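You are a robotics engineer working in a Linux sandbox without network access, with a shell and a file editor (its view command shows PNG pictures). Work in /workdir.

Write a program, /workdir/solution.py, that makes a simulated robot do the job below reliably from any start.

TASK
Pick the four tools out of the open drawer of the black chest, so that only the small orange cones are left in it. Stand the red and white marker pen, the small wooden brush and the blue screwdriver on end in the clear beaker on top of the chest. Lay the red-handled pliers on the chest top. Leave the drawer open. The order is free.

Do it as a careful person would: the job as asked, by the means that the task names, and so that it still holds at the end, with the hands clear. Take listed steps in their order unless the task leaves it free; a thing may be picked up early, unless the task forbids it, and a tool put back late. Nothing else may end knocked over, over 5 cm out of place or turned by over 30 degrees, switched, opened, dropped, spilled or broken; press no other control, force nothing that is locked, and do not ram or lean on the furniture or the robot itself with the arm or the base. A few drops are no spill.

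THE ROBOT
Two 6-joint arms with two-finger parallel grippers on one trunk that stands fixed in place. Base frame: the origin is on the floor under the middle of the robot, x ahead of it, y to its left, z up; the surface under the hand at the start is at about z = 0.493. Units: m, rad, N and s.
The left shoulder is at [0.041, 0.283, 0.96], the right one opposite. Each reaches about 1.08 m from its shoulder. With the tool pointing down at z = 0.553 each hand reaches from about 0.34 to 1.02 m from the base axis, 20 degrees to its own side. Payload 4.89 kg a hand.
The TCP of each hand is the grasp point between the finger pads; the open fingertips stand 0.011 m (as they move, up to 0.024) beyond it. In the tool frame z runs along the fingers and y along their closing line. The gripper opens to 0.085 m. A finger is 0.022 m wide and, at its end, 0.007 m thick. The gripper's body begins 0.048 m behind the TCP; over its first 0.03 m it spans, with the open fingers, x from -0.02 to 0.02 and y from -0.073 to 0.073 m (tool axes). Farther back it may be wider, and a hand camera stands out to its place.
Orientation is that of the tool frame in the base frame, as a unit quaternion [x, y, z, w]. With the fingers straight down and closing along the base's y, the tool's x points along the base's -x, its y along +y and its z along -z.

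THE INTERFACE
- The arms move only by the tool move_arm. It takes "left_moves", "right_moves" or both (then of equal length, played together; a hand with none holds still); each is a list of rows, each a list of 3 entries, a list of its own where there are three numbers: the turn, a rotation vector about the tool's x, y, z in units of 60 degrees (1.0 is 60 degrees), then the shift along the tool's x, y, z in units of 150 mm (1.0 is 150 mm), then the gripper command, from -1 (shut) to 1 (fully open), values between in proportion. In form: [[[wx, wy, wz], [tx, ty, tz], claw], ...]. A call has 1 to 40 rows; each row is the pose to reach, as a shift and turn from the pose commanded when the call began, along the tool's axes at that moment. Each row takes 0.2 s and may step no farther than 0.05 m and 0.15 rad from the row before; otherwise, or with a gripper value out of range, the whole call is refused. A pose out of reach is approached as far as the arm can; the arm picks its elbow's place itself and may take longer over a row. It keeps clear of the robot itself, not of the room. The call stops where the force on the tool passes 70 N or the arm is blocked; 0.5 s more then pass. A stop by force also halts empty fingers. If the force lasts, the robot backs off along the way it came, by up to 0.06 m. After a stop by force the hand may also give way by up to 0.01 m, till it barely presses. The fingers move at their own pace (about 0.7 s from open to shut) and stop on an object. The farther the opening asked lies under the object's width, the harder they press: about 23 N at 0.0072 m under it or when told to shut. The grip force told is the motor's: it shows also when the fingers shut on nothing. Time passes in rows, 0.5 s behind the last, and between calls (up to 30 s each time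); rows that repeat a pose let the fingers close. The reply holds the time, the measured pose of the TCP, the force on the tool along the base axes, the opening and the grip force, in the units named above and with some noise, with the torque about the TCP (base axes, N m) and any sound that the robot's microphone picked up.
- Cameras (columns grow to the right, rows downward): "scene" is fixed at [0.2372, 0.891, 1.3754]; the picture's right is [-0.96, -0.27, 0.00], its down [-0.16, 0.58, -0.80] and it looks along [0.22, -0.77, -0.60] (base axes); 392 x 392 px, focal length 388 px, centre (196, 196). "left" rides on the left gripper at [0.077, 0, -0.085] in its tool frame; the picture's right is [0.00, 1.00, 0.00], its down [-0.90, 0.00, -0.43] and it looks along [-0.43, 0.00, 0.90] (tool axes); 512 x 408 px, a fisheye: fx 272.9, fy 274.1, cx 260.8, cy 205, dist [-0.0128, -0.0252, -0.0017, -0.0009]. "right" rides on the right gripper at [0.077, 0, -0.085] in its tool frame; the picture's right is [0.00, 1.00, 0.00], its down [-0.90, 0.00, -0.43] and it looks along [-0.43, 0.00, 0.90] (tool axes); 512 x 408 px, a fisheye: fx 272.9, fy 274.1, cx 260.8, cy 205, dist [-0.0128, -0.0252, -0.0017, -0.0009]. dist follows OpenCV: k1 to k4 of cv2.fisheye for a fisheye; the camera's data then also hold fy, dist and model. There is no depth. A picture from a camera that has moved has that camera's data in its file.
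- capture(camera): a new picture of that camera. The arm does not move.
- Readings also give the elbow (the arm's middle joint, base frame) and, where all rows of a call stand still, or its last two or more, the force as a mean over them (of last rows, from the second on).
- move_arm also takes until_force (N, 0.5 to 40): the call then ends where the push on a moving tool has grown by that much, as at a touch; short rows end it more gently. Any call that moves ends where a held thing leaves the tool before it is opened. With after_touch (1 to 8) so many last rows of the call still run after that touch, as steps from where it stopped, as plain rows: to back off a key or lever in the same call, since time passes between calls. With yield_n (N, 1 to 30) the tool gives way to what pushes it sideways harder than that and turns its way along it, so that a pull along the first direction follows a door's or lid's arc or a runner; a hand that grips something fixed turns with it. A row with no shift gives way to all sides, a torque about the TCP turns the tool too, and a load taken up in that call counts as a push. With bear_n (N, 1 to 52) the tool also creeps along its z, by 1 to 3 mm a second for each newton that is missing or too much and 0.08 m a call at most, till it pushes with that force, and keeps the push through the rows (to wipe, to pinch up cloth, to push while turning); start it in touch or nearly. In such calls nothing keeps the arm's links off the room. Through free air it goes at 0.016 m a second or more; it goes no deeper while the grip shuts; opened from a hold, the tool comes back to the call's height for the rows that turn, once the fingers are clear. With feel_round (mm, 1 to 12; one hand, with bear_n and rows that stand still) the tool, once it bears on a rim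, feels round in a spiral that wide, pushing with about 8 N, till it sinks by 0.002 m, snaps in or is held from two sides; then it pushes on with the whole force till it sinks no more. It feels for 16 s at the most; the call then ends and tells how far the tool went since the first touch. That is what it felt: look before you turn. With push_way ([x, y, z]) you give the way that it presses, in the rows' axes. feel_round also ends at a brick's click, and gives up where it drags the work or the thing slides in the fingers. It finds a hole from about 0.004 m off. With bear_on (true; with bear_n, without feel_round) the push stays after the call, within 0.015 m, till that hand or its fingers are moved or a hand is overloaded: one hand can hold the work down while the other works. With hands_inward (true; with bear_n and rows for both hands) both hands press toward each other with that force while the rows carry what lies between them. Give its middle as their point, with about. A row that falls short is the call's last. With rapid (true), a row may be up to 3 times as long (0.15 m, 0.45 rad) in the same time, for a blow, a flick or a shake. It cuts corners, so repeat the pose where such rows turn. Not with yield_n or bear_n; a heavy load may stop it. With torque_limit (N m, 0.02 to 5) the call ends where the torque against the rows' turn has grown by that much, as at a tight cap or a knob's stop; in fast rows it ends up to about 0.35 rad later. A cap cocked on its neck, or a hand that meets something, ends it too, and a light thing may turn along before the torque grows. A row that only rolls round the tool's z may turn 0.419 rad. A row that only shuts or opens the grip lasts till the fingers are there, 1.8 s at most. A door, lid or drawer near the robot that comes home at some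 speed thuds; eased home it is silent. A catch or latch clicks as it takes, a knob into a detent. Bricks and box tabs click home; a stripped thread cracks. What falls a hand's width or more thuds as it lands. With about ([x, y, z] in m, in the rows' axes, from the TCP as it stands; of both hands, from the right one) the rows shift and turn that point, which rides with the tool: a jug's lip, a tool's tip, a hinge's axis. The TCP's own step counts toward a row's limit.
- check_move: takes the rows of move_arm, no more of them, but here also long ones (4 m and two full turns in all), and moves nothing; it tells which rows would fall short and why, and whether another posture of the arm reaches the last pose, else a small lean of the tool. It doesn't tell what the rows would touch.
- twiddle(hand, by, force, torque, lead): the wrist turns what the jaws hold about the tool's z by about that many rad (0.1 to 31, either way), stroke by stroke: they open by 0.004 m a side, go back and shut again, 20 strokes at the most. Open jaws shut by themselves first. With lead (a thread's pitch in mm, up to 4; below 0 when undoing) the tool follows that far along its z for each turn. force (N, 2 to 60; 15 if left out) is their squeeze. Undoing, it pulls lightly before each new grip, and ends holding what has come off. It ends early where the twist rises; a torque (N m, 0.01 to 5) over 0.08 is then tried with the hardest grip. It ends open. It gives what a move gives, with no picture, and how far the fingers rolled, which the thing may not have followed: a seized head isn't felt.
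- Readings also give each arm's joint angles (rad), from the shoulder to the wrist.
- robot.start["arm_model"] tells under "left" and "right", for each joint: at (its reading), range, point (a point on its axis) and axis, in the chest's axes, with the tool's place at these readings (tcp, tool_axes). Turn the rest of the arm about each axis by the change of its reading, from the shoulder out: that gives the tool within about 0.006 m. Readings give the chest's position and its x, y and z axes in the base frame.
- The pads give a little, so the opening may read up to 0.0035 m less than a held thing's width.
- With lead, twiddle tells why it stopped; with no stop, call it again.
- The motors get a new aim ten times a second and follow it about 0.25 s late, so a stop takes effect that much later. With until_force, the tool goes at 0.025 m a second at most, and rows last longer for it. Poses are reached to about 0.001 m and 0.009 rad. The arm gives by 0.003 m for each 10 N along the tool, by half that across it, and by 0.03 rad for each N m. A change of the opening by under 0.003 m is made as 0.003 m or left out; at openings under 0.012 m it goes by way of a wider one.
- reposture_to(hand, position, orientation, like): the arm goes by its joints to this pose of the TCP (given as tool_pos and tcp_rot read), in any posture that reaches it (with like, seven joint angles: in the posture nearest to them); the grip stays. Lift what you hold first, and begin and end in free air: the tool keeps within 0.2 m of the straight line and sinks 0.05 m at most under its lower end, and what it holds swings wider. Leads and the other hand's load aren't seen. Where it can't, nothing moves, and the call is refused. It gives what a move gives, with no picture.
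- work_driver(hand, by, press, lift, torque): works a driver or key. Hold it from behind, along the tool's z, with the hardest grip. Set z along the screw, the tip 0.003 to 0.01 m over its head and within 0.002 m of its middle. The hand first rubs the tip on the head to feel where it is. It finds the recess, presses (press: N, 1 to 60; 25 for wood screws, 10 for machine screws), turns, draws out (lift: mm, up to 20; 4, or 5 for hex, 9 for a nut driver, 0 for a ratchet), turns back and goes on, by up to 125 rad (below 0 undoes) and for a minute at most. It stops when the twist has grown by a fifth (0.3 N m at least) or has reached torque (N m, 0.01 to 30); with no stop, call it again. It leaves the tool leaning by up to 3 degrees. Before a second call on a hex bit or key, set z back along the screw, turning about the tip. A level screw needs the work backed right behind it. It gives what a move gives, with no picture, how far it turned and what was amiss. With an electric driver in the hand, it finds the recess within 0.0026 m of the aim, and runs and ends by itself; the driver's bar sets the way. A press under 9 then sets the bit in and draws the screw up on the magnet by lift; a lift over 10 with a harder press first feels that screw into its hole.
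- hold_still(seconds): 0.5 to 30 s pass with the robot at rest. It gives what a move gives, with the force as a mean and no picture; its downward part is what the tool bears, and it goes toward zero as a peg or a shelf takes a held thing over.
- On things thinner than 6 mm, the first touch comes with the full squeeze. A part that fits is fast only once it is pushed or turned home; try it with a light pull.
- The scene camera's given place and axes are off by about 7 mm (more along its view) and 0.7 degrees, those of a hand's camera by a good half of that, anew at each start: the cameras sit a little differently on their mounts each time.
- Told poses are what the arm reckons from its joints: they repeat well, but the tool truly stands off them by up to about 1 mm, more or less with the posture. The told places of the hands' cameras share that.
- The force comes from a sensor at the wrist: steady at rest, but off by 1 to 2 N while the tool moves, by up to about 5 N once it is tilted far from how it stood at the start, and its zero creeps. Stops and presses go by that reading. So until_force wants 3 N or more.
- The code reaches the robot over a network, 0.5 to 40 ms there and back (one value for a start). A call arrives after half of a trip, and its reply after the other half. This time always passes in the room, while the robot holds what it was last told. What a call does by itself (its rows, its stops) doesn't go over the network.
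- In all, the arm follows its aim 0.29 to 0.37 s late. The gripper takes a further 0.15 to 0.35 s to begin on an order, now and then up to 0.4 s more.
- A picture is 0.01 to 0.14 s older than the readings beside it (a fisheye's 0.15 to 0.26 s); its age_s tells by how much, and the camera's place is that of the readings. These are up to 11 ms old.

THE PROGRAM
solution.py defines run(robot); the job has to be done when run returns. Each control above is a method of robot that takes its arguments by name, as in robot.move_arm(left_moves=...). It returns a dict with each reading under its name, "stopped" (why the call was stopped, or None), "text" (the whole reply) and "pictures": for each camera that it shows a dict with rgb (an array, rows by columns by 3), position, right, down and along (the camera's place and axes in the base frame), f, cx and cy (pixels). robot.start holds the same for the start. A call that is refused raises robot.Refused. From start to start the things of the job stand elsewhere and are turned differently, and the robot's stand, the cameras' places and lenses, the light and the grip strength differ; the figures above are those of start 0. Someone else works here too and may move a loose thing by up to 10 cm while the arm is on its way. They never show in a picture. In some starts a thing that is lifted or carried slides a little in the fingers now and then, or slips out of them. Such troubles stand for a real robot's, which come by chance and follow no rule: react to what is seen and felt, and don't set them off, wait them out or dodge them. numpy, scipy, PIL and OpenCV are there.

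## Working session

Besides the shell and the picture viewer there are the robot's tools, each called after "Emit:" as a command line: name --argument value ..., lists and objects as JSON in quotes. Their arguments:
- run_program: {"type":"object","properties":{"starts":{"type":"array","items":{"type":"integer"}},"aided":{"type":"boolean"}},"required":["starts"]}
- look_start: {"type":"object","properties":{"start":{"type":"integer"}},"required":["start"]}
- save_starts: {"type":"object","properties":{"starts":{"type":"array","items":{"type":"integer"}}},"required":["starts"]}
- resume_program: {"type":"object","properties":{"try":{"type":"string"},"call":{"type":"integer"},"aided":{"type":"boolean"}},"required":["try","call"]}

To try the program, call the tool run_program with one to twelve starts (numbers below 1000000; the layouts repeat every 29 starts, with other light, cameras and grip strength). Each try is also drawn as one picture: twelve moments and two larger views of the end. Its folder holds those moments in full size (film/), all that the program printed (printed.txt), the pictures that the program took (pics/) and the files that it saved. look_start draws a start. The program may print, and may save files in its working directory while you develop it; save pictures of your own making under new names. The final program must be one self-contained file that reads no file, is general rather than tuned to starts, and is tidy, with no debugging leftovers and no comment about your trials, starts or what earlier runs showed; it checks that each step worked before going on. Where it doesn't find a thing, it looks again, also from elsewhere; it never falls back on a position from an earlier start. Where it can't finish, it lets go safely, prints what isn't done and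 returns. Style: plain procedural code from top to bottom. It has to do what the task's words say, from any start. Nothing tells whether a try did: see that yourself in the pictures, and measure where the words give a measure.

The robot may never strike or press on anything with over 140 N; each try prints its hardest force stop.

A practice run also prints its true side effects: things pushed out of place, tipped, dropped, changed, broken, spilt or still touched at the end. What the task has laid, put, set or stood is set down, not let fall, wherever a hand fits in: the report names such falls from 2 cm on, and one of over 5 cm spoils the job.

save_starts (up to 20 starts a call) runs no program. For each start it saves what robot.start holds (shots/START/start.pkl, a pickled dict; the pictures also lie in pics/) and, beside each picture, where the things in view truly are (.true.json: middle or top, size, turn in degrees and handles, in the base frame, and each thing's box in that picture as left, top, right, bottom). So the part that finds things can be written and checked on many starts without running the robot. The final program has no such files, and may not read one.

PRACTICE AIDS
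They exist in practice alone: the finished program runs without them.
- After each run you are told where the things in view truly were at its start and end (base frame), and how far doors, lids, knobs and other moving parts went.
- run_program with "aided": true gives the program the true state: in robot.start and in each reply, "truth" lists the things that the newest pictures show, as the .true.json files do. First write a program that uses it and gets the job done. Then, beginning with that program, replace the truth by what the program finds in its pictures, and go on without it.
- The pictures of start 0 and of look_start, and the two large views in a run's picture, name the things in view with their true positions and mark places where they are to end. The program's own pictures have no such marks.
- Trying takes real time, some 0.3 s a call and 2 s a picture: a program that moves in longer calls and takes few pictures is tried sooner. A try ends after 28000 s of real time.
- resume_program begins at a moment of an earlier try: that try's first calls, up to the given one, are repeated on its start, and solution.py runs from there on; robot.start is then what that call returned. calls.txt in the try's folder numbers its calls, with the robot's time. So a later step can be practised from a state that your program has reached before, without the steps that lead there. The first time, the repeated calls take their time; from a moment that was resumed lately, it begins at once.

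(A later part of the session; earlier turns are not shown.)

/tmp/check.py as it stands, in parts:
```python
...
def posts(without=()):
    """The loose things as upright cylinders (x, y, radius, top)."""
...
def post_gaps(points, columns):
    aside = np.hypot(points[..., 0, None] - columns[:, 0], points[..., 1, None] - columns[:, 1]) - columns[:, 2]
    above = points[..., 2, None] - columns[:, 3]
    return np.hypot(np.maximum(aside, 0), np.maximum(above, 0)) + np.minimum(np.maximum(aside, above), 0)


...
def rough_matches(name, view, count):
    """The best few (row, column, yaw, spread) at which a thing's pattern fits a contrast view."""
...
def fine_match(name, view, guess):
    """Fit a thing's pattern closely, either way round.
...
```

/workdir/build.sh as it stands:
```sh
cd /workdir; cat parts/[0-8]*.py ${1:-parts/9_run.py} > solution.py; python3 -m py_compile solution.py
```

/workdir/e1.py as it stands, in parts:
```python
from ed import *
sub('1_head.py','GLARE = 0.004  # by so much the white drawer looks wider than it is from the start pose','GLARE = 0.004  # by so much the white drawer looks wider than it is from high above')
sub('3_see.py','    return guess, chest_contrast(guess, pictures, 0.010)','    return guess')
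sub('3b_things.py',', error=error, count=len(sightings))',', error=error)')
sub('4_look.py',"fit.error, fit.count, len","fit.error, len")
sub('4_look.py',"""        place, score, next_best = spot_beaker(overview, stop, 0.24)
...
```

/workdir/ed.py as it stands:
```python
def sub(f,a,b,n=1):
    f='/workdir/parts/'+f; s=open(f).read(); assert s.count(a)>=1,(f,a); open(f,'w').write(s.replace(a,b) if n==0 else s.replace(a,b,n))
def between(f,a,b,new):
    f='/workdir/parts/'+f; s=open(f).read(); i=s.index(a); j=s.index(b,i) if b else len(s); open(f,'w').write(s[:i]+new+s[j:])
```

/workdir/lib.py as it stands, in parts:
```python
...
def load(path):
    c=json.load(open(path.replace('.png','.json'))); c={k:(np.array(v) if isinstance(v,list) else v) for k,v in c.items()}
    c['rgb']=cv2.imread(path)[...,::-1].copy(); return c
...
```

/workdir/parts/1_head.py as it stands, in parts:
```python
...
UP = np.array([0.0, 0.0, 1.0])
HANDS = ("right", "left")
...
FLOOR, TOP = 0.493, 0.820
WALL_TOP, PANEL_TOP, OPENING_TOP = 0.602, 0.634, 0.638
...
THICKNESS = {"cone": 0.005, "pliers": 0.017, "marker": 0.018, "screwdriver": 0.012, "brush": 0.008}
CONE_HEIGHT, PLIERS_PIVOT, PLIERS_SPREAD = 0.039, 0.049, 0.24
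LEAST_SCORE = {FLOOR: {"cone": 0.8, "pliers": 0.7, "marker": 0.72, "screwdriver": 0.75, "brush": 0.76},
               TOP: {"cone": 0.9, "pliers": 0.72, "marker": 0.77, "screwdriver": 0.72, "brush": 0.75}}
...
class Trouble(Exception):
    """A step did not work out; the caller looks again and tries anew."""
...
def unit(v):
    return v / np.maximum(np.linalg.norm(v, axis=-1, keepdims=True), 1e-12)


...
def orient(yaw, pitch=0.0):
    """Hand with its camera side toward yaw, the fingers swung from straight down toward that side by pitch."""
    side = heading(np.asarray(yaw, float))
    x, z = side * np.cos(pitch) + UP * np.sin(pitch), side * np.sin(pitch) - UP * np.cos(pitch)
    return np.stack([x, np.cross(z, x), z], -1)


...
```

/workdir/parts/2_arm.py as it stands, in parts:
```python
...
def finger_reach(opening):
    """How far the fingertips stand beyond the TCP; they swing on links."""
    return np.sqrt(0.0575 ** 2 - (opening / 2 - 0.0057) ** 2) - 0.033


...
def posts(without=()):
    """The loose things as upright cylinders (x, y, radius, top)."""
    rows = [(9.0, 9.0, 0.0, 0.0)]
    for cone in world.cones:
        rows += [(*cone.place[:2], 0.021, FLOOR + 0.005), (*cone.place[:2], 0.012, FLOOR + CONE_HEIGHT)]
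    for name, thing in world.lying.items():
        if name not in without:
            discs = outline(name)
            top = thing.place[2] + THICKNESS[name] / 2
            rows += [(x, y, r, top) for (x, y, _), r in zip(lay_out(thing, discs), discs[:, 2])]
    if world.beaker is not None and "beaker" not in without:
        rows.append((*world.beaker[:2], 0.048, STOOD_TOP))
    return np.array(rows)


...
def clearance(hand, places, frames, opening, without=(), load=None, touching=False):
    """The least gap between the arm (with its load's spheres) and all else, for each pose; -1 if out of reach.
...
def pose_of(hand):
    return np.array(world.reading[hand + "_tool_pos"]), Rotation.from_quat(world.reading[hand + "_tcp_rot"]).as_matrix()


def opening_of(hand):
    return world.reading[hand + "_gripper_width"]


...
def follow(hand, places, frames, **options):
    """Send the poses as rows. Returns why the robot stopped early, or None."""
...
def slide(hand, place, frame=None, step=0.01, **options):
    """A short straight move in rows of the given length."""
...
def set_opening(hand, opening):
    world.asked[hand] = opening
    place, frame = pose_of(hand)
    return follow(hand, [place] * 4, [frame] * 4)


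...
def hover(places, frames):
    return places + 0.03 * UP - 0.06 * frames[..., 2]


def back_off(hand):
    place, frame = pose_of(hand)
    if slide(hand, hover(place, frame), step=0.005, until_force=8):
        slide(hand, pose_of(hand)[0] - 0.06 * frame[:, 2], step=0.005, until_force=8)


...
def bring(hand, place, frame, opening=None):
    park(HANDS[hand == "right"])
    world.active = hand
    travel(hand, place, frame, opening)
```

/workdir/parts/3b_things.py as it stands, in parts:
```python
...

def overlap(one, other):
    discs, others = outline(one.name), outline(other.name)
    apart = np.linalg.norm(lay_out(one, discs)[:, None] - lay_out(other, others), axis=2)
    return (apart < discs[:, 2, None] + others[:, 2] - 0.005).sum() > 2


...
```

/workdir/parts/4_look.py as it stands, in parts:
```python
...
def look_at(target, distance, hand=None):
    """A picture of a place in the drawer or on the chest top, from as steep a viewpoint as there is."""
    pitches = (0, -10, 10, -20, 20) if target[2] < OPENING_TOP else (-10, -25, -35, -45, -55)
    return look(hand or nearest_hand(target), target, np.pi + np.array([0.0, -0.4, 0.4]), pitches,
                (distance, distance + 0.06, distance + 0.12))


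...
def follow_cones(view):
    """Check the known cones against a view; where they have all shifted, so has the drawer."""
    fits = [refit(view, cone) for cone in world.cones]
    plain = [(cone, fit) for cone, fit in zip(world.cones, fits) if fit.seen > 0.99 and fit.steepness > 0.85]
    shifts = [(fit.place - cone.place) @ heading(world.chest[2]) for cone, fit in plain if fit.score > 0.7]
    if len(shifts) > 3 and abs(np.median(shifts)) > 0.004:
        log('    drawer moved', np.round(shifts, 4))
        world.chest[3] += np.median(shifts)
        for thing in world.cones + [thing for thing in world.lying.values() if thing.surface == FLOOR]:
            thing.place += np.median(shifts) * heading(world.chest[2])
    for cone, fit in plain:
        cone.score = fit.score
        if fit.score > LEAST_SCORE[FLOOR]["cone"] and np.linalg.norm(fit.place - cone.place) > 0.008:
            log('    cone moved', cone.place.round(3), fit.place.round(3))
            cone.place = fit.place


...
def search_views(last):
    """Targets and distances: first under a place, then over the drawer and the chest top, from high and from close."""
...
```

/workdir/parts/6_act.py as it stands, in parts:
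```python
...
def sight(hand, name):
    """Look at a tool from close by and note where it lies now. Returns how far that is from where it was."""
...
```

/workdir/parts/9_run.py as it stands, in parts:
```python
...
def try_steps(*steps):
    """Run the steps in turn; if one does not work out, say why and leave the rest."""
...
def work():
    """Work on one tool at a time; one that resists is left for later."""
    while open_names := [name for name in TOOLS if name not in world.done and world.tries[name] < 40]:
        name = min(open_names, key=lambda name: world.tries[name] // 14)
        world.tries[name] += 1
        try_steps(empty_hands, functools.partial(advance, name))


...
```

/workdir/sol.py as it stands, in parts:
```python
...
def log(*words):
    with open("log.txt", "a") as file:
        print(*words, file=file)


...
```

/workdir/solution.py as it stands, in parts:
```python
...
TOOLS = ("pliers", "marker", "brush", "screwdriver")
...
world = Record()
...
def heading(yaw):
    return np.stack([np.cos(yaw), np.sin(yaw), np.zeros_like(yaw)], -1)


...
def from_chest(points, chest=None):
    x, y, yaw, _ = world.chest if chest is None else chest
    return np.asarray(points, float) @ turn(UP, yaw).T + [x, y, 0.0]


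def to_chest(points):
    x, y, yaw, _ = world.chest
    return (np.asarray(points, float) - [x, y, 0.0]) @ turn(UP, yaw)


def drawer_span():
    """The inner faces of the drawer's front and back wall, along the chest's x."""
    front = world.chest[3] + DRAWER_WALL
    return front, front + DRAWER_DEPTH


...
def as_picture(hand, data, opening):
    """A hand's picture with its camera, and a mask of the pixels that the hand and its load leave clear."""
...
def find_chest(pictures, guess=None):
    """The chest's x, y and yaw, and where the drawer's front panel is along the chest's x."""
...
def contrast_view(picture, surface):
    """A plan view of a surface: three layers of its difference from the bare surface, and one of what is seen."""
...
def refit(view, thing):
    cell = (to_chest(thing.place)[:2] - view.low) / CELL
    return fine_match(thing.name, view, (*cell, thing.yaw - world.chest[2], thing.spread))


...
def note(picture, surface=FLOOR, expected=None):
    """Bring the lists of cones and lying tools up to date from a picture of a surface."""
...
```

View /workdir/v/cm.png

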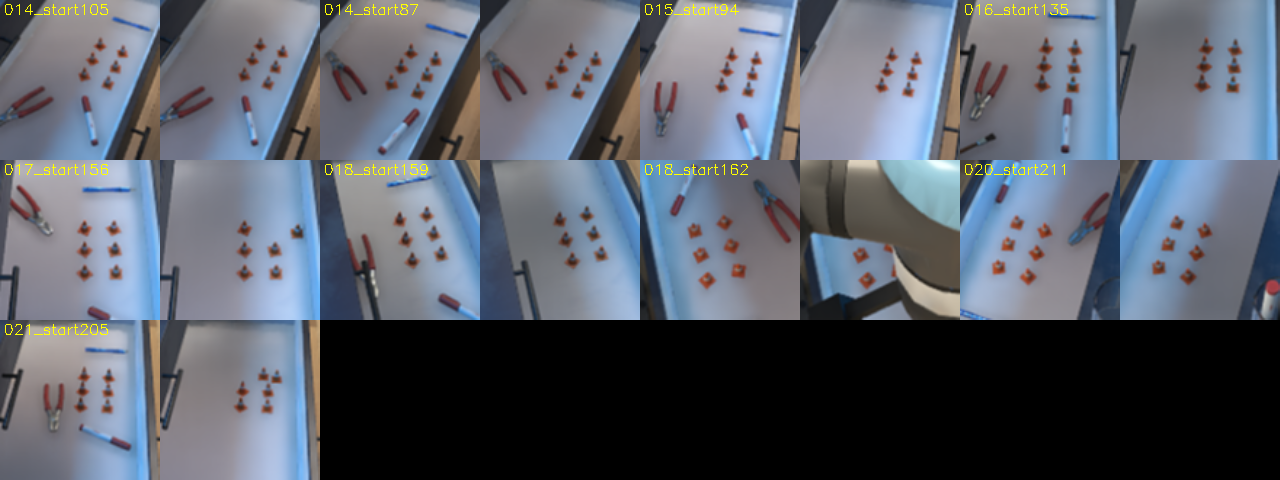

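View /workdir/v/tl3.png

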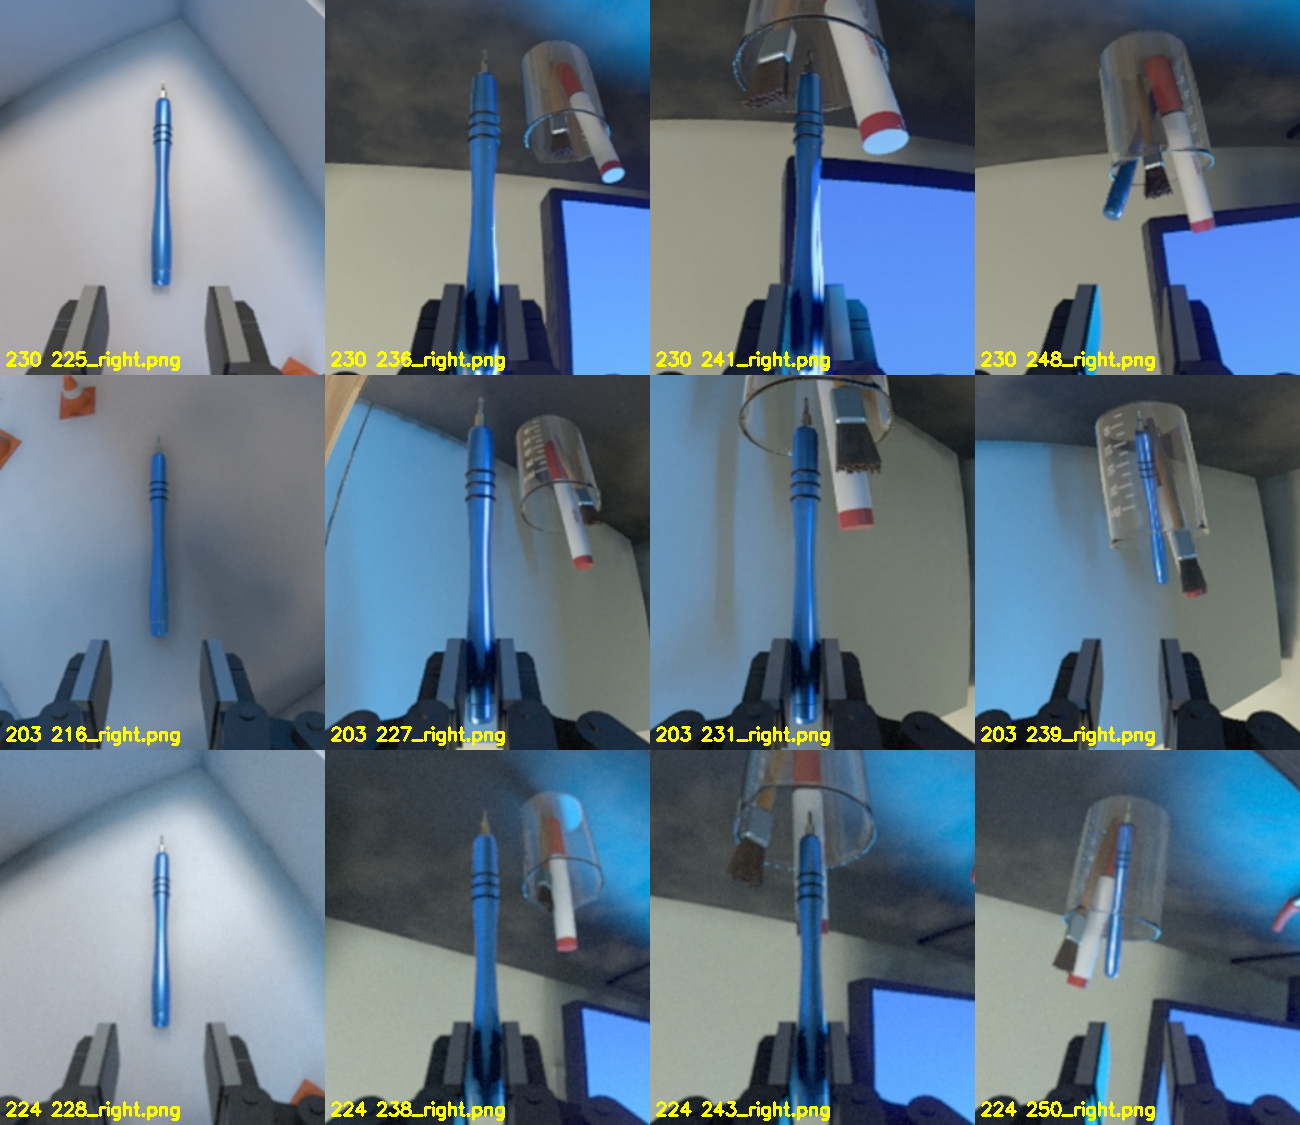

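```bash
cd /workdir && cp -r parts parts_bak5 && cp solution.py solution_v020.py && sed -n 757,782p solution.py && cat parts/1z_log.py parts/9_run.py ed.py && cat parts/x_resume.py | head -40
```

```text
        others = things + (settled if thing.name != "cone" and thing.score < 0.85 else [])
        taken = any(overlap(thing, other) or thing.name == other.name != "cone" for other in others)
        if thing.score > LEAST_SCORE[view.surface][thing.name] and not taken:
            things.append(thing)
    return things


def fit_mount(pictures, cones):
    """The camera's mounting error, and the cones' places, that make all its pictures of the cones agree."""
    sightings = []
    for picture in pictures:
        view = contrast_view(picture, FLOOR)
        for index, cone in enumerate(cones):
            seen = refit(view, cone)
            if seen.steepness > 0.85 and seen.score > 0.7 and seen.seen > 0.99:
                sightings.append((picture, index, project(picture, seen.place)))
    if len(sightings) < 10:
        return None
    first = np.concatenate([world.mount[pictures[0].hand]] + [cone.place[:2] for cone in cones])

    def misfit(values):
        for picture in pictures:
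            remount(picture, values[:6])
        errors = [project(picture, [*values[6 + 2 * i:8 + 2 * i], cones[i].place[2]]) - pixel
                  for picture, i, pixel in sightings]
        return np.concatenate(errors + [values[:6] / np.repeat([0.006, 0.01], 3), (values - first)[6:] / 0.05])
def log(*words):
    with open("log.txt", "a") as file:
        print(*words, file=file)


def truth_note(hand, reply):
    import json
    grip = world.held.get(hand)
    place, frame = pose_of(hand)
    with open("snaps.jsonl", "a") as file:
        print(json.dumps(dict(hand=hand, opening=opening_of(hand), place=place.tolist(), frame=frame.tolist(), truth=reply.get("truth"),
              chest=world.chest.tolist(), beaker=None if world.beaker is None else world.beaker.tolist(), stood=world.stood, time=reply.get("time"),
              grip=grip and [grip.name, grip.spot, grip.facing, round(np.degrees(grip.pitch))]), default=str), file=file)
    for t in reply.get("truth") or []:
        if grip and grip.name in t["name"]:
            d = (np.array(t["centre"]) - place) @ frame - grip.middle
            across = np.cross([0, 1, 0], grip.along)
            return f"inhand along {d @ grip.along * 1000:.0f} y {d[1] * 1000:.0f} across {d @ across * 1000:.0f} tilt {t['tilt']}"
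    return ""


# ---------------------------------------------------------------- the job

def first_pictures():
    return [as_picture(hand, world.robot.start["pictures"][hand], FULL_OPENING) for hand in HANDS]


def survey():
    """Find the chest, the beaker and what lies in the drawer, and calibrate both hand cameras."""
    world.chest, world.cones = find_chest(first_pictures()), []
    find_beaker("right")
    overviews = [calibrate(hand, target) for hand, target in zip(HANDS, drawer_overviews())]
    world.chest = find_chest(first_pictures(), world.chest)
    log(world.chest)
    world.lying = {}
    for picture in overviews:
        note(picture)
    world.calibrated = True


def try_steps(*steps):
    """Run the steps in turn; if one does not work out, say why and leave the rest."""
    try:
        for step in steps:
            step()
    except (Trouble, world.robot.Refused) as trouble:
        print(trouble)
        log('TROUBLE', trouble)


def work():
    """Work on one tool at a time; one that resists is left for later."""
    while open_names := [name for name in TOOLS if name not in world.done and world.tries[name] < 40]:
        name = min(open_names, key=lambda name: world.tries[name] // 14)
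        world.tries[name] += 1
        try_steps(empty_hands, functools.partial(advance, name))


def let_go():
    """The last resort: set what is still held down on whatever lies under it."""
    for hand, grip in list(world.held.items()):
        slide(hand, pose_of(hand)[0] * [1, 1, 0] + FLOOR * UP, step=0.004, until_force=4)
        set_opening(hand, grip.opening)
        del world.held[hand]
        back_off(hand)


def run(robot):
    world.robot, world.reading, world.active, world.calibrated = robot, robot.start, None, False
    world.base = {h: np.add(robot.start["arm_model"][h]["point"][0], robot.start["chest position"]) for h in HANDS}
    world.mount = {hand: np.zeros(6) for hand in HANDS}
    world.asked = {hand: FULL_OPENING for hand in HANDS}
    world.cones, world.beaker, world.done = [], None, set()
    world.failed, world.pushed, world.blocked, world.doubted = [], [], [], []
    world.lying, world.last_seen, world.held, world.stood = {}, {}, {}, {}
    world.tries = dict.fromkeys(TOOLS, 0)
    for _ in range(3):
        try_steps(survey)
        if world.calibrated:
            work()
            break
    try_steps(empty_hands)
    try_steps(let_go, park_both)
    for name in TOOLS:
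        if name not in world.done:
            print(f"not done: the {name}")
def sub(f,a,b,n=1):
    f='/workdir/parts/'+f; s=open(f).read(); assert s.count(a)>=1,(f,a); open(f,'w').write(s.replace(a,b) if n==0 else s.replace(a,b,n))
def between(f,a,b,new):
    f='/workdir/parts/'+f; s=open(f).read(); i=s.index(a); j=s.index(b,i) if b else len(s); open(f,'w').write(s[:i]+new+s[j:])
# ---------------------------------------------------------------- the job

def first_pictures():
    return [as_picture(hand, world.robot.start["pictures"][hand], FULL_OPENING) for hand in HANDS]


def survey():
    world.chest = np.array([1.00415335, 0.2550361, -0.00382557, -0.53563403])
    world.mount = dict(right=np.array([0.004, -0.0046, -0.004, -0.0043, 0.0014, 0.0033]), left=np.array([0.0019, 0.0019, 0.0039, 0.0029, 0.0019, 0.0005]))
    world.cones = [Record(name='cone', place=from_chest([x, y, FLOOR + 0.0025]), yaw=0., spread=0., score=0.9) for x in (-0.446, -0.376) for y in (-0.32, -0.26, -0.2)]
    world.beaker = np.array([1.0169, 0.0072, 0.914])
    world.lying = {'pliers': Record(name='pliers', place=np.array([0.872, -0.191, 0.828]), yaw=np.radians(300), spread=0.2, surface=TOP)}
    world.done, world.active = {'pliers'}, 'right'
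    world.asked['right'] = 0.0
    world.last_seen['marker'] = np.array([0.87, -0.008, 1.08])
    world.calibrated = True


def try_steps(*steps):
    """Run the steps in turn; if one does not work out, say why and leave the rest."""
    try:
        for step in steps:
            step()
    except (Trouble, world.robot.Refused) as trouble:
        print(trouble)
        log('TROUBLE', trouble)


def work():
    """Work on one tool at a time; one that resists is left for later."""
    while open_names := [name for name in TOOLS if name not in world.done and world.tries[name] < 40]:
        name = min(open_names, key=lambda name: world.tries[name] // 14)
        world.tries[name] += 1
        try_steps(empty_hands, functools.partial(advance, name))


def let_go():
    """The last resort: set what is still held down on whatever lies under it."""
    for hand, grip in list(world.held.items()):
        slide(hand, pose_of(hand)[0] * [1, 1, 0] + FLOOR * UP, step=0.004, until_force=4)
```

```bash
cd /workdir && cat lib.py | head -30; cat sol.py | head -30; cat runs/021_start205/pics/055_left.json | cut -c1-600
```

```text
import numpy as np, cv2, json, pickle
from scipy.spatial.transform import Rotation as Rot
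def project(cam, P):
    d = np.asarray(P, float) - cam["position"]
    x, y, z = d @ np.asarray(cam["right"]), d @ np.asarray(cam["down"]), d @ np.asarray(cam["along"])
    if "dist" in cam:
        r = np.maximum(np.hypot(x, y), 1e-9); t = np.arctan2(r, z); k = cam["dist"]; t2=t*t
        s = t * (1 + t2*(k[0] + t2*(k[1] + t2*(k[2] + t2*k[3])))) / r
        s = np.where(t<1.35,s,1e3/r)
    else:
        s = 1 / np.maximum(z, 1e-6)
    return np.stack([cam["cx"] + cam["f"] * x * s, cam["cy"] + cam.get("fy", cam["f"]) * y * s], -1)
def ray(cam, uv):
    uv=np.asarray(uv,float)
    x=(uv[...,0]-cam['cx'])/cam['f']; y=(uv[...,1]-cam['cy'])/cam.get('fy',cam['f'])
    if 'dist' in cam:
        td=np.maximum(np.hypot(x,y),1e-9); t=td.copy(); k=cam['dist']
        for _ in range(12):
            t2=t*t; t=td/(1 + t2*(k[0] + t2*(k[1] + t2*(k[2] + t2*k[3]))))
        x,y,z=x/td*np.sin(t),y/td*np.sin(t),np.cos(t)
    else: z=np.ones_like(x)
    d=x[...,None]*np.asarray(cam['right'])+y[...,None]*np.asarray(cam['down'])+z[...,None]*np.asarray(cam['along'])
    return d/np.linalg.norm(d,axis=-1,keepdims=True)
def onz(cam,uv,z):
    d=ray(cam,uv); p=np.asarray(cam['position'])
    return p+d*((z-p[2])/d[...,2])[...,None]
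def tri(obs):
    A=np.zeros((3,3));b=np.zeros(3)
    for cam,uv in obs:
        d=ray(cam,uv); M=np.eye(3)-np.outer(d,d); A+=M; b+=M@cam['position']
"""Clear four tools out of an open drawer: three stand in a beaker, the pliers lie on the chest top.

The program finds the chest, calibrates the hand cameras on the cones, and then works on one tool at a
time: look, plan against a model of the hand and the furniture, act, and check by grip and by sight.
"""
import functools
import itertools
from types import SimpleNamespace as Record

import cv2
import numpy as np
from scipy import fft
from scipy.ndimage import map_coordinates
from scipy.optimize import least_squares, minimize
from scipy.spatial.transform import Rotation

UP = np.array([0.0, 0.0, 1.0])
HANDS = ("right", "left")
CELL = 0.001
GLARE = 0.004  # by so much the white drawer looks wider than it is from high above

# The furniture, in m. Its frame has the origin under the middle of the chest top and x into the chest.
FLOOR, TOP = 0.493, 0.820
WALL_TOP, PANEL_TOP, OPENING_TOP = 0.602, 0.634, 0.638
CHEST_FRONT, DRAWER_DEPTH, DRAWER_WALL = -0.215, 0.352, 0.016
DRAWER_SIDE, PANEL_SIDE, TOP_SIDE = 0.593, 0.632, 0.648
ROOM_BOXES = [
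    ((-0.217, -0.650, 0.636), (0.220, 0.650, 0.800)),    # upper drawer
    ((-0.228, -0.650, 0.795), (0.220, 0.650, 0.805)),    # edge of the chest top
    ((-0.259, -0.095, 0.700), (-0.210, 0.095, 0.735)),   # upper drawer's handle
{"position": [0.6215, -0.0041, 0.6948], "right": [0.0006, 1.0, -0.0006], "down": [0.903, -0.0002, 0.4295], "along": [0.4295, -0.0007, -0.903], "f": 272.9, "cx": 260.8, "cy": 205.0, "fy": 274.1, "dist": [-0.0128, -0.0252, -0.0017, -0.0009], "model": "fisheye", "age_s": 0.242}
```

```bash
cd /workdir && sed -n 30,60p lib.py | grep -A6 "def load"; cat > k1.py <<'EOF'
import sys,glob,os,numpy as np,importlib.util
from lib import load
import solution as S
from solution import world,Record
def files(d): return sorted(glob.glob(d+'/pics/*.png'),key=lambda p:int(os.path.basename(p).split('_')[0]))
def pic(f):
    hand='left' if 'left' in f else 'right'
    return S.as_picture(hand,load(f),0.085)
def setup(d):
    world.mount={h:np.zeros(6) for h in S.HANDS}; world.held={}; world.done=set(S.TOOLS); world.lying={}; world.cones=[]; world.calibrated=False;world.beaker=None
    world.chest=S.find_chest([pic(d+'/pics/000_right.png'),pic(d+'/pics/000_left.png')])
if __name__=='__main__':
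  for d in sorted(glob.glob('runs/02*'))[::2]:
    setup(d); fs=[f for f in files(d) if '/000_' not in f]
    L=[f for f in fs if 'left' in f][:5]; R=[f for f in fs if 'right' in f][2:7]
    S.note(pic(R[0])); cones=list(world.cones)
    Y=[]
    for f in R+L:
        v=S.contrast_view(pic(f),S.FLOOR)
        Y.append([(lambda t:t.yaw if t.seen>0.99 and t.score>0.7 else np.nan)(S.refit(v,c)) for c in cones])
    Y=np.array(Y); m=np.angle(np.nanmean(np.exp(4j*Y),0))/4
    E=np.degrees(np.abs(np.angle(np.exp(4j*(Y-m)))/4))
    print(d[5:],len(cones),np.round(np.nanmax(np.nan_to_num(E,nan=-1),1)).astype(int))
EOF
python3 k1.py
```

```text
def load(path):
    c=json.load(open(path.replace('.png','.json'))); c={k:(np.array(v) if isinstance(v,list) else v) for k,v in c.items()}
    c['rgb']=cv2.imread(path)[...,::-1].copy(); return c
def shot(s): return pickle.load(open(f'/workdir/shots/{s}/start.pkl','rb'))
def truth(s):
    T={}
    for c in ['scene','left','right']:
020_start208 6 [1 1 1 2 1 8 1 1 1 1]
020_start210 6 [1 1 2 1 1 6 1 1 1 1]
020_start212 6 [1 1 1 1 1 8 2 1 1 1]
020_start214 6 [1 1 1 1 1 8 1 2 1 2]
020_start216 6 [1 1 1 1 1 7 1 1 1 1]
020_start229 7 [ 2  1  1  1  3 18  1  4  1  5]
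021_start203 6 [1 1 1 1 1 8 1 1 1 1]
021_start205 6 [1 1 1 1 1 7 1 1 1 1]
021_start207 6 [ 2  1  1  1  1 10  1  1  1  1]
021_start219 6 [1 1 1 1 2 8 1 1 1 2]
021_start221 6 [1 1 1 1 1 3 2 1 1 3]
021_start223 6 [1 1 1 1 1 7 1 1 1 1]
```

```bash
cd /workdir && python3 - <<'EOF'
from ed import *
sub('1_head.py','from scipy.optimize import least_squares, minimize','from scipy.optimize import least_squares, linear_sum_assignment, minimize')
sub('1_head.py','CONE_HEIGHT, PLIERS_PIVOT, PLIERS_SPREAD = 0.039, 0.049, 0.24\n',
 'CONE_HEIGHT, CONE_WAIST, CONE_WAIST_HEIGHT = 0.039, 0.015, 0.012\nPLIERS_PIVOT, PLIERS_SPREAD = 0.049, 0.24\n')
sub('1_head.py','and check by grip and by sight.\n','and check by grip and by sight.\nLast, it puts back any cone that a falling tool has knocked away.\n')
sub('3b_things.py','''def overlap(one, other):
''','''def overlap(one, other):
    if one.name == other.name == "cone":
        return np.linalg.norm(one.place - other.place) < 0.025
''')
sub('4_look.py','for thing in world.cones + [thing for thing in world.lying.values() if thing.surface == FLOOR]:',
 'for thing in world.cones + world.homes + [thing for thing in world.lying.values() if thing.surface == FLOOR]:')
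s=open('parts/4_look.py').read().rstrip('\n')+'''


def stray_cones():
    """Look for all the cones afresh. Returns those that are out of place or turned, each with its first record."""
    world.cones = []
    for target, distance in search_views(np.mean([home.place for home in world.homes], 0)):
        if len(world.cones) < len(world.homes) and target[2] < OPENING_TOP:
            for picture in filter(None, [look_at(target, distance)]):
                note(picture)
    apart = np.array([[np.linalg.norm(cone.place - home.place) for home in world.homes] for cone in world.cones])
    pairs = zip(*linear_sum_assignment(apart.reshape(-1, len(world.homes)) ** 2))
    log('cones', [(c.place[:2].round(3).tolist(), round(np.degrees(c.yaw) % 90), round(c.score, 2)) for c in world.cones])
    return [(world.cones[i], world.homes[j]) for i, j in pairs
            if apart[i, j] > 0.03 or abs(turn_home(world.cones[i], world.homes[j])) > 0.42]


def turn_home(cone, home):
    """The least turn that sets a cone's square foot as it first stood."""
    return (home.yaw - cone.yaw + np.pi / 4) % (np.pi / 2) - np.pi / 4


'''
open('parts/4_look.py','w').write(s)
s=open('parts/5_plan.py').read().rstrip('\n')+'''


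def plan_return(cone, home):
    """A hand and its poses that lead a cone by its waist between the other cones to its home; or None."""
    others, share = [other for other in world.cones if other is not cone], np.linspace(0, 1, 20)
    aside = np.outer(np.sin(np.pi * share), np.cross(UP, unit(home.place - cone.place)))
    for bow in (0.0, 0.03, -0.03, 0.06, -0.06, 0.1, -0.1, 0.15, -0.15):
        way = np.linspace(cone.place, home.place, len(share)) + bow * aside
        way[:, 2] = FLOOR + CONE_WAIST_HEIGHT
        gaps = [np.linalg.norm((way - other.place)[:, :2], axis=1) for other in others]
        if any(gap.min() < min(0.036, gap[0] - 0.002) for gap in gaps):
            continue
        for pitch, hand, yaw in itertools.product((0.0, 0.25, -0.25, 0.5, -0.5), HANDS, np.arange(12) * np.pi / 6):
            frames = orient(np.pi + yaw + share * turn_home(cone, home), pitch)
            places = way - finger_reach(CONE_WAIST) * frames[:, :, 2]
            if all(clearance(hand, places + rise * (hover(places, frames) - places), frames, CONE_WAIST + 0.014,
                             without=(cone,)).min() > 0.002 for rise in (0.0, 0.3, 0.6, 1.0)):
                return hand, places, frames
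    return None


'''
open('parts/5_plan.py','w').write(s)
sub('2_arm.py','''    for cone in world.cones:
        rows += [(*cone.place[:2], 0.021, FLOOR + 0.005), (*cone.place[:2], 0.012, FLOOR + CONE_HEIGHT)]
''','''    for cone in world.cones:
        if not any(cone is other for other in without):
            rows += [(*cone.place[:2], 0.021, FLOOR + 0.005), (*cone.place[:2], 0.012, FLOOR + CONE_HEIGHT)]
''')
s=open('parts/6_act.py').read().rstrip('\n')+'''


def put_back(hand, places, frames):
    """Pinch a cone, lead it along just over the drawer's floor, and let it go. The next look checks the result."""
    bring(hand, hover(places[0], frames[0]), frames[0], CONE_WAIST + 0.014)
    if not slide(hand, places[0], frames[0], 0.004, until_force=4):
        set_opening(hand, 0.0)
        log('cone width', opening_of(hand))
        if opening_of(hand) > 0.5 * CONE_WAIST:
            follow(hand, places + 0.004 * UP, frames, until_force=6)
            slide(hand, pose_of(hand)[0] - 0.0035 * UP, step=0.002)
        set_opening(hand, CONE_WAIST + 0.014)
    back_off(hand)


'''
open('parts/6_act.py','w').write(s)
sub('9_run.py','''    world.calibrated = True
''','''    world.homes = [Record(place=cone.place.copy(), yaw=cone.yaw) for cone in world.cones]
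    log('homes', [(c.place[:2].round(3).tolist(), round(np.degrees(c.yaw) % 90)) for c in world.homes])
    world.calibrated = True
''')
sub('9_run.py','''def let_go():''','''def tidy_cones():
    """Put the cones that have been knocked away back where they stood, one at a time."""
    for _ in range(2 * len(world.homes)):
        strays = stray_cones()
        plan = next(filter(None, itertools.starmap(plan_return, strays)), None)
        if plan is None:
            break
        put_back(*plan)
    if strays or len(world.cones) < len(world.homes):
        raise Trouble("not done: the cones do not all stand as they did")


def let_go():''')
sub('9_run.py','''    world.cones, world.beaker, world.done = [], None, set()''','''    world.cones, world.homes, world.beaker, world.done = [], [], None, set()''')
sub('9_run.py','''    try_steps(empty_hands)
    try_steps(let_go, park_both)
''','''    try_steps(empty_hands)
    try_steps(let_go)
    if world.calibrated:
        try_steps(tidy_cones)
    try_steps(park_both)
''')
EOF
grep -n "without" parts/2_arm.py | head; sed -n 1,12p parts/1_head.py
```

```text
96:def posts(without=()):
100:        if not any(cone is other for other in without):
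103:        if name not in without:
107:    if world.beaker is not None and "beaker" not in without:
144:def clearance(hand, places, frames, opening, without=(), load=None, touching=False):
152:    boxes, columns = furniture().astype(np.float32), posts(without).astype(np.float32)
"""Clear four tools out of an open drawer: three stand in a beaker, the pliers lie on the chest top.

The program finds the chest, calibrates the hand cameras on the cones, and then works on one tool at a
time: look, plan against a model of the hand and the furniture, act, and check by grip and by sight.
Last, it puts back any cone that a falling tool has knocked away.
"""
import functools
import itertools
from types import SimpleNamespace as Record

import cv2
import numpy as np
```

```bash
cd /workdir && python3 - <<'EOF'
from ed import *
between('9_run.py','def tidy_cones():','def let_go():','''def tidy_cone():
    """Check the cones, and put one that has been knocked away back where it stood."""
    strays = stray_cones()
    plan = next(filter(None, itertools.starmap(plan_return, strays)), None)
    if plan:
        put_back(*plan)
    elif strays or len(world.cones) < len(world.homes):
        world.tries["cones"] += 5
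        raise Trouble("a cone cannot be seen or cannot be reached")
    else:
        world.done.add("cones")


''')
sub('9_run.py','''    if world.calibrated:
        try_steps(tidy_cones)
''','''    while world.calibrated and "cones" not in world.done and world.tries["cones"] < 12:
        world.tries["cones"] += 1
        try_steps(tidy_cone)
''')
sub('9_run.py','dict.fromkeys(TOOLS, 0)','dict.fromkeys(TOOLS + ("cones",), 0)')
sub('9_run.py','''    for name in TOOLS:
        if name not in world.done:
            print''','''    for name in world.tries:
        if name not in world.done:
            print''')
s=open('parts/9_run.py').read()
i=s.index('def work():'); j=s.index('def tidy_cone():')
s=s[:i]+'''def work():
    rng = np.random.default_rng(int(world.beaker[1] * 1e6) % 100000)
    for k in range(3):
        stray_cones()
        for _ in range(200):
            cone = world.cones[rng.integers(len(world.cones))]
            if min(np.linalg.norm(cone.place - h.place) for h in world.homes) > 0.01: continue
            other = world.cones[rng.integers(len(world.cones))]
            if k == 0:
                loc = to_chest(cone.place); goal = from_chest([drawer_span()[0] + rng.uniform(0.017, 0.03), loc[1] + rng.uniform(-0.04, 0.04), loc[2]])
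            elif k == 1:
                goal = other.place + 0.036 * heading(np.array(rng.uniform(0, 7)))
            else:
                goal = cone.place + rng.uniform(0.06, 0.16) * heading(np.array(rng.uniform(0, 7)))
            if not 0.045 < np.linalg.norm(goal - cone.place) < 0.17 or min(np.linalg.norm(goal - h.place) for h in world.homes) < 0.02: continue
            plan = plan_return(cone, Record(place=goal, yaw=cone.yaw + rng.uniform(-0.7, 0.7)))
            if plan:
                print('move', cone.place[:2].round(3), goal[:2].round(3))
                put_back(*plan)
                break


'''+s[j:]
open('parts/x_cone.py','w').write(s)
EOF
./build.sh parts/x_cone.py && python3 lint.py solution.py
```

```text
unused function advance
unused function run
```

Emit:
run_program --starts '[205,215,210,229]' --aided true

```text
start 205: the program ran to its end; ended at 705 s after 206 calls; force stops 0; side effects: none; picture: runs/022_start205/film.png
truly, at the start (base frame, m): precision screwdriver middle [0.619, -0.185, 0.5], turned -90.0 degrees; lab beaker middle [1.059, -0.23, 0.867], turned 83.0 degrees; dusting brush middle [0.674, 0.365, 0.498], turned -120.0 degrees; marker pen middle [0.612, 0.159, 0.502], turned 156.0 degrees; pliers middle [0.758, 0.065, 0.501], turned 96.0 degrees; black chest top top [1.055, 0.255, 0.82], turned -90.0 degrees
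truly, at the end (base frame, m): precision screwdriver middle [0.619, -0.185, 0.5], turned -90.0 degrees; lab beaker middle [1.059, -0.23, 0.867], turned 83.0 degrees; dusting brush middle [0.674, 0.365, 0.498], turned -120.0 degrees; marker pen middle [0.612, 0.159, 0.502], turned 156.0 degrees; pliers middle [0.758, 0.065, 0.501], turned 96.0 degrees; black chest top top [1.055, 0.255, 0.82], turned -90.0 degrees
truly, parts that move: top black chest drawer slides from 0 (shut) to 343 (open) mm: 0 at the start, 0 to 0 on the way, 0 at the end; second black chest drawer slides from 0 (shut) to 343 (open) mm: 340 at the start, 340 to 340 on the way, 340 at the end; screwdriver swivel top turns from 0 (shut) to 360 (open) degrees: 0 at the start, 0 to 0 on the way, 0 at the end
move [ 0.609 -0.064] [ 0.554 -0.1  ]
move [ 0.68  -0.065] [ 0.573 -0.132]
move [ 0.609 -0.005] [ 0.587 -0.07 ]
not done: the pliers
not done: the marker
not done: the brush
not done: the screwdriver

start 215: the program ran to its end; ended at 375 s after 120 calls; force stops 0; side effects: none; picture: runs/022_start215/film.png
truly, at the start (base frame, m): precision screwdriver middle [0.418, -0.185, 0.5], turned -90.0 degrees; lab beaker middle [0.915, -0.105, 0.867], turned 164.0 degrees; dusting brush middle [0.608, 0.293, 0.498], turned 33.0 degrees; marker pen middle [0.401, 0.236, 0.502], turned -155.0 degrees; pliers middle [0.57, -0.226, 0.501], turned -50.0 degrees; black chest top top [0.855, 0.255, 0.82], turned -90.0 degrees; dish cloth middle [0.866, -0.672, 1.101], its own corners [[0.7, -0.524, 1.101], [0.719, -0.826, 1.102], [1.022, -0.813, 1.101], [1.003, -0.511, 1.103]], 100% lying open
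truly, at the end (base frame, m): precision screwdriver middle [0.418, -0.185, 0.5], turned -90.0 degrees; lab beaker middle [0.915, -0.105, 0.867], turned 164.0 degrees; dusting brush middle [0.608, 0.293, 0.498], turned 33.0 degrees; marker pen middle [0.401, 0.236, 0.502], turned -155.0 degrees; pliers middle [0.57, -0.226, 0.501], turned -50.0 degrees; black chest top top [0.855, 0.255, 0.82], turned -90.0 degrees; dish cloth middle [0.866, -0.672, 1.101], its own corners [[0.7, -0.524, 1.101], [0.719, -0.826, 1.102], [1.022, -0.813, 1.101], [1.003, -0.511, 1.103]], 100% lying open
truly, parts that move: top black chest drawer slides from 0 (shut) to 343 (open) mm: 0 at the start, 0 to 0 on the way, 0 at the end; second black chest drawer slides from 0 (shut) to 343 (open) mm: 340 at the start, 340 to 340 on the way, 340 at the end; screwdriver swivel top turns from 0 (shut) to 360 (open) degrees: 0 at the start, 0 to 0 on the way, 0 at the end; third black chest drawer slides from 0 (shut) to 343 (open) mm: 0 at the start, 0 to 0 on the way, 0 at the end
move [0.407 0.056] [0.361 0.025]
move [ 0.479 -0.065] [ 0.442 -0.018]
move [0.479 0.056] [0.566 0.11 ]
not done: the pliers
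not done: the marker
not done: the brush
not done: the screwdriver

start 210: the program ran to its end; ended at 565 s after 173 calls; force stops 0; side effects: none; picture: runs/022_start210/film.png
truly, at the start (base frame, m): precision screwdriver middle [0.569, -0.135, 0.5], turned -90.0 degrees; lab beaker middle [0.932, 0.091, 0.867], turned 143.0 degrees; dusting brush middle [0.527, 0.407, 0.498], turned 68.0 degrees; marker pen middle [0.531, 0.249, 0.502], turned -61.0 degrees; pliers middle [0.759, 0.212, 0.501], turned 104.0 degrees; black chest top top [1.005, 0.305, 0.82], turned -90.0 degrees
truly, at the end (base frame, m): precision screwdriver middle [0.569, -0.135, 0.5], turned -90.0 degrees; lab beaker middle [0.996, 0.154, 0.867], turned 145.0 degrees; dusting brush middle [0.527, 0.407, 0.498], turned 68.0 degrees; marker pen middle [0.531, 0.249, 0.502], turned -61.0 degrees; pliers middle [0.759, 0.212, 0.501], turned 104.0 degrees; black chest top top [1.005, 0.305, 0.82], turned -90.0 degrees
truly, parts that move: top black chest drawer slides from 0 (shut) to 343 (open) mm: 0 at the start, 0 to 0 on the way, 0 at the end; second black chest drawer slides from 0 (shut) to 343 (open) mm: 340 at the start, 340 to 340 on the way, 340 at the end; screwdriver swivel top turns from 0 (shut) to 360 (open) degrees: 0 at the start, 0 to 0 on the way, 0 at the end
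move [0.559 0.106] [0.508 0.125]
move [0.628 0.045] [0.585 0.01 ]
move [ 0.559 -0.015] [ 0.543 -0.079]
not done: the pliers
not done: the marker
not done: the brush
not done: the screwdriver

start 229: the program ran to its end; ended at 455 s after 146 calls; force stops 0; side effects: track cone was pushed out of place; track cone was pushed out of place; picture: runs/022_start229/film.png
truly, at the start (base frame, m): precision screwdriver middle [0.569, -0.235, 0.5], turned -90.0 degrees; lab beaker middle [1.002, -0.249, 0.867], turned 144.0 degrees; dusting brush middle [0.748, 0.154, 0.498], turned 12.0 degrees; marker pen middle [0.545, 0.139, 0.502], turned -143.0 degrees; pliers middle [0.75, -0.236, 0.501], turned -68.0 degrees; black chest top top [1.005, 0.205, 0.82], turned -90.0 degrees
truly, at the end (base frame, m): precision screwdriver middle [0.561, -0.235, 0.5], turned -91.0 degrees; lab beaker middle [1.002, -0.249, 0.867], turned 144.0 degrees; dusting brush middle [0.748, 0.154, 0.498], turned 12.0 degrees; marker pen middle [0.545, 0.139, 0.502], turned -143.0 degrees; pliers middle [0.75, -0.236, 0.501], turned -68.0 degrees; black chest top top [1.005, 0.205, 0.82], turned -90.0 degrees
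truly, parts that move: top black chest drawer slides from 0 (shut) to 343 (open) mm: 0 at the start, 0 to 0 on the way, 0 at the end; second black chest drawer slides from 0 (shut) to 343 (open) mm: 340 at the start, 340 to 340 on the way, 340 at the end; screwdriver swivel top turns from 0 (shut) to 360 (open) degrees: 0 at the start, 0 to 6.6 on the way, 6.6 at the end
move [0.629 0.005] [0.503 0.027]
move [ 0.558 -0.115] [ 0.604 -0.089]
move [ 0.628 -0.115] [ 0.648 -0.243]
not done: the pliers
not done: the marker
not done: the brush
not done: the screwdriver
```

```bash
cd /workdir && for s in 205 229; do echo == $s; grep -E "^(homes|cones|cone width|TROUBLE)" runs/022_start$s/log.txt | sed 's/np.float64//g; s/np.float32//g; s/[][()]//g; s/, / /g' | cut -c1-230; done; for s in 215 210; do grep -E "^(cones|cone width|TROUBLE)" runs/022_start$s/log.txt | cut -c1-16 | tr '\n' '|'; echo; done
```

```text
== 205
homes 0.68 0.056 39 0.609 0.056 90 0.609 -0.004 13 0.68 -0.004 51 0.68 -0.065 65 0.609 -0.065 26
cones 0.609 0.056 90 0.93 0.68 0.056 39 0.92 0.68 -0.004 53 0.9 0.609 -0.004 13 0.9 0.68 -0.065 66 0.87 0.609 -0.064 26 0.86
cone width 0.0151
cones 0.609 0.056 0 0.9 0.68 0.056 39 0.88 0.68 -0.004 52 0.83 0.609 -0.004 13 0.85 0.68 -0.065 66 0.82 0.555 -0.101 88 0.87
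cone width 0.0151
cones 0.609 0.055 89 0.9 0.678 0.055 39 0.89 0.678 -0.005 52 0.83 0.609 -0.005 13 0.82 0.573 -0.133 45 0.91 0.554 -0.1 88 0.84
cone width 0.0151
cones 0.609 0.055 89 0.89 0.679 0.055 39 0.88 0.678 -0.005 52 0.83 0.588 -0.07 20 0.91 0.573 -0.133 45 0.9 0.554 -0.1 86 0.83
cone width 0.0151
cones 0.609 0.054 89 0.9 0.678 0.054 39 0.88 0.678 -0.005 52 0.83 0.609 -0.004 13 0.83 0.573 -0.133 45 0.91 0.554 -0.101 87 0.84
cone width 0.0151
cones 0.609 0.055 89 0.89 0.679 0.055 38 0.88 0.678 -0.005 52 0.84 0.609 -0.004 13 0.82 0.678 -0.064 66 0.83 0.555 -0.101 87 0.87
cone width 0.0151
cones 0.609 0.056 90 0.93 0.68 0.056 39 0.92 0.68 -0.004 53 0.9 0.609 -0.004 13 0.9 0.679 -0.064 67 0.88 0.608 -0.066 29 0.85
== 229
homes 0.629 0.005 39 0.629 -0.055 52 0.559 0.005 90 0.559 -0.055 13 0.628 -0.115 65 0.559 -0.114 26
cones 0.559 0.005 89 0.94 0.629 0.005 38 0.92 0.559 -0.055 12 0.9 0.629 -0.055 52 0.9 0.628 -0.115 66 0.87 0.558 -0.115 26 0.85
cone width 0.0151
cones 0.559 0.005 89 0.94 0.559 -0.055 13 0.91 0.628 -0.055 52 0.9 0.504 0.029 19 0.87 0.628 -0.115 66 0.85 0.558 -0.115 26 0.84
cone width 0.0155
cones 0.558 0.005 89 0.93 0.628 -0.055 52 0.9 0.558 -0.055 13 0.89 0.503 0.028 21 0.88 0.628 -0.115 65 0.85 0.604 -0.089 20 0.84
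cone width 0.0155
cones 0.558 0.005 89 0.92 0.628 -0.055 52 0.9 0.558 -0.055 13 0.89 0.503 0.028 20 0.87 0.605 -0.087 18 0.88 0.648 -0.243 41 0.82
cone width 0.0155
cones 0.629 0.005 39 0.88 0.558 -0.055 13 0.83 0.628 -0.055 52 0.86 0.605 -0.087 19 0.82 0.503 0.028 20 0.87 0.647 -0.24 29 0.81
cone width 0.0155
cones 0.629 0.005 40 0.92 0.628 -0.055 52 0.9 0.558 -0.055 13 0.9 0.503 0.028 21 0.88 0.558 -0.114 24 0.86 0.648 -0.243 41 0.82
cone width 0.0151
cones 0.558 0.005 89 0.92 0.629 0.005 39 0.93 0.628 -0.055 52 0.91 0.558 -0.055 13 0.89 0.558 -0.114 24 0.85 0.648 -0.243 41 0.8
cone width 0.0155
cones 0.558 0.005 89 0.93 0.629 0.005 40 0.91 0.628 -0.055 52 0.9 0.558 -0.055 13 0.9 0.627 -0.115 64 0.87 0.558 -0.114 24 0.83
cones [([0.407, |cone width 0.015|cones [([0.48, 0|cone width 0.015|cones [([0.479, |cone width 0.015|cones [([0.359, |cone width 0.015|cones [([0.407, |cone width 0.016|cones [([0.407, |cone width 0.015|cones [([0.406, |
cones [([0.63, 0|cone width 0.015|cones [([0.628, |cone width 0.015|cones [([0.628, |cone width 0.015|cones [([0.628, |cone width 0.015|cones [([0.559, |cone width 0.015|cones [([0.559, |cone width 0.015|cones [([0.559, |
```

```bash
cd /workdir && python3 - <<'EOF'
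from ed import *
between('4_look.py','def stray_cones():','def turn_home(','''def find_cones():
    """Look for the cones afresh, first from right over where they stood, until all are seen."""
    world.cones = []
    for target, distance in search_views(np.mean([home.place for home in world.homes], 0)):
        picture = len(world.cones) < len(world.homes) and target[2] < OPENING_TOP and look_at(target, distance)
        if picture:
            view = contrast_view(picture, FLOOR)
            for cone in [fine_match("cone", view, guess) for guess in rough_matches("cone", view, 8)]:
                if cone.score > 0.74 and cone.seen > 0.99 and not any(overlap(cone, other) for other in world.cones):
                    world.cones.append(cone)
    log('cones', [(c.place[:2].round(3).tolist(), round(np.degrees(c.yaw) % 90), round(c.score, 2)) for c in world.cones])


def stray_cones():
    """The cones that are out of place or turned, each with its home. One that stands just as a cone did is that one."""
    pairs, shape = list(itertools.product(world.cones, world.homes)), (len(world.cones), len(world.homes))
    apart = np.reshape([np.linalg.norm(cone.place - home.place) for cone, home in pairs], shape)
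    turned = np.reshape([abs(turn_home(cone, home)) for cone, home in pairs], shape)
    matches = zip(*linear_sum_assignment(apart ** 2 + ((apart > 0.008) | (turned > 0.15))))
    return [(world.cones[i], world.homes[j]) for i, j in matches if apart[i, j] > 0.03 or turned[i, j] > 0.42]


''')
sub('9_run.py','    strays = stray_cones()\n','    find_cones()\n    strays = stray_cones()\n')
sub('x_cone.py','    strays = stray_cones()\n','    find_cones()\n    strays = stray_cones()\n')
sub('x_cone.py','        stray_cones()\n        for _','        find_cones()\n        for _')
sub('x_cone.py','for k in range(3):','for k in rng.permutation(3)[:2]:')
sub('x_cone.py','0.036 * heading','0.033 * heading')
sub('x_cone.py','''            plan = plan_return(cone, Record''','''            if post_gaps(np.linspace(cone.place, goal, 10), np.array([r for r in posts() if r[3] < FLOOR + 0.03 and r[2] != 0.021])).min() < 0.03: continue
            plan = plan_return(cone, Record''')
EOF
./build.sh parts/x_cone.py && python3 - <<'EOF'
import numpy as np
from scipy.optimize import linear_sum_assignment
print(list(zip(*linear_sum_assignment(np.reshape([], (0,6))))))
EOF
```

```text
[]
```

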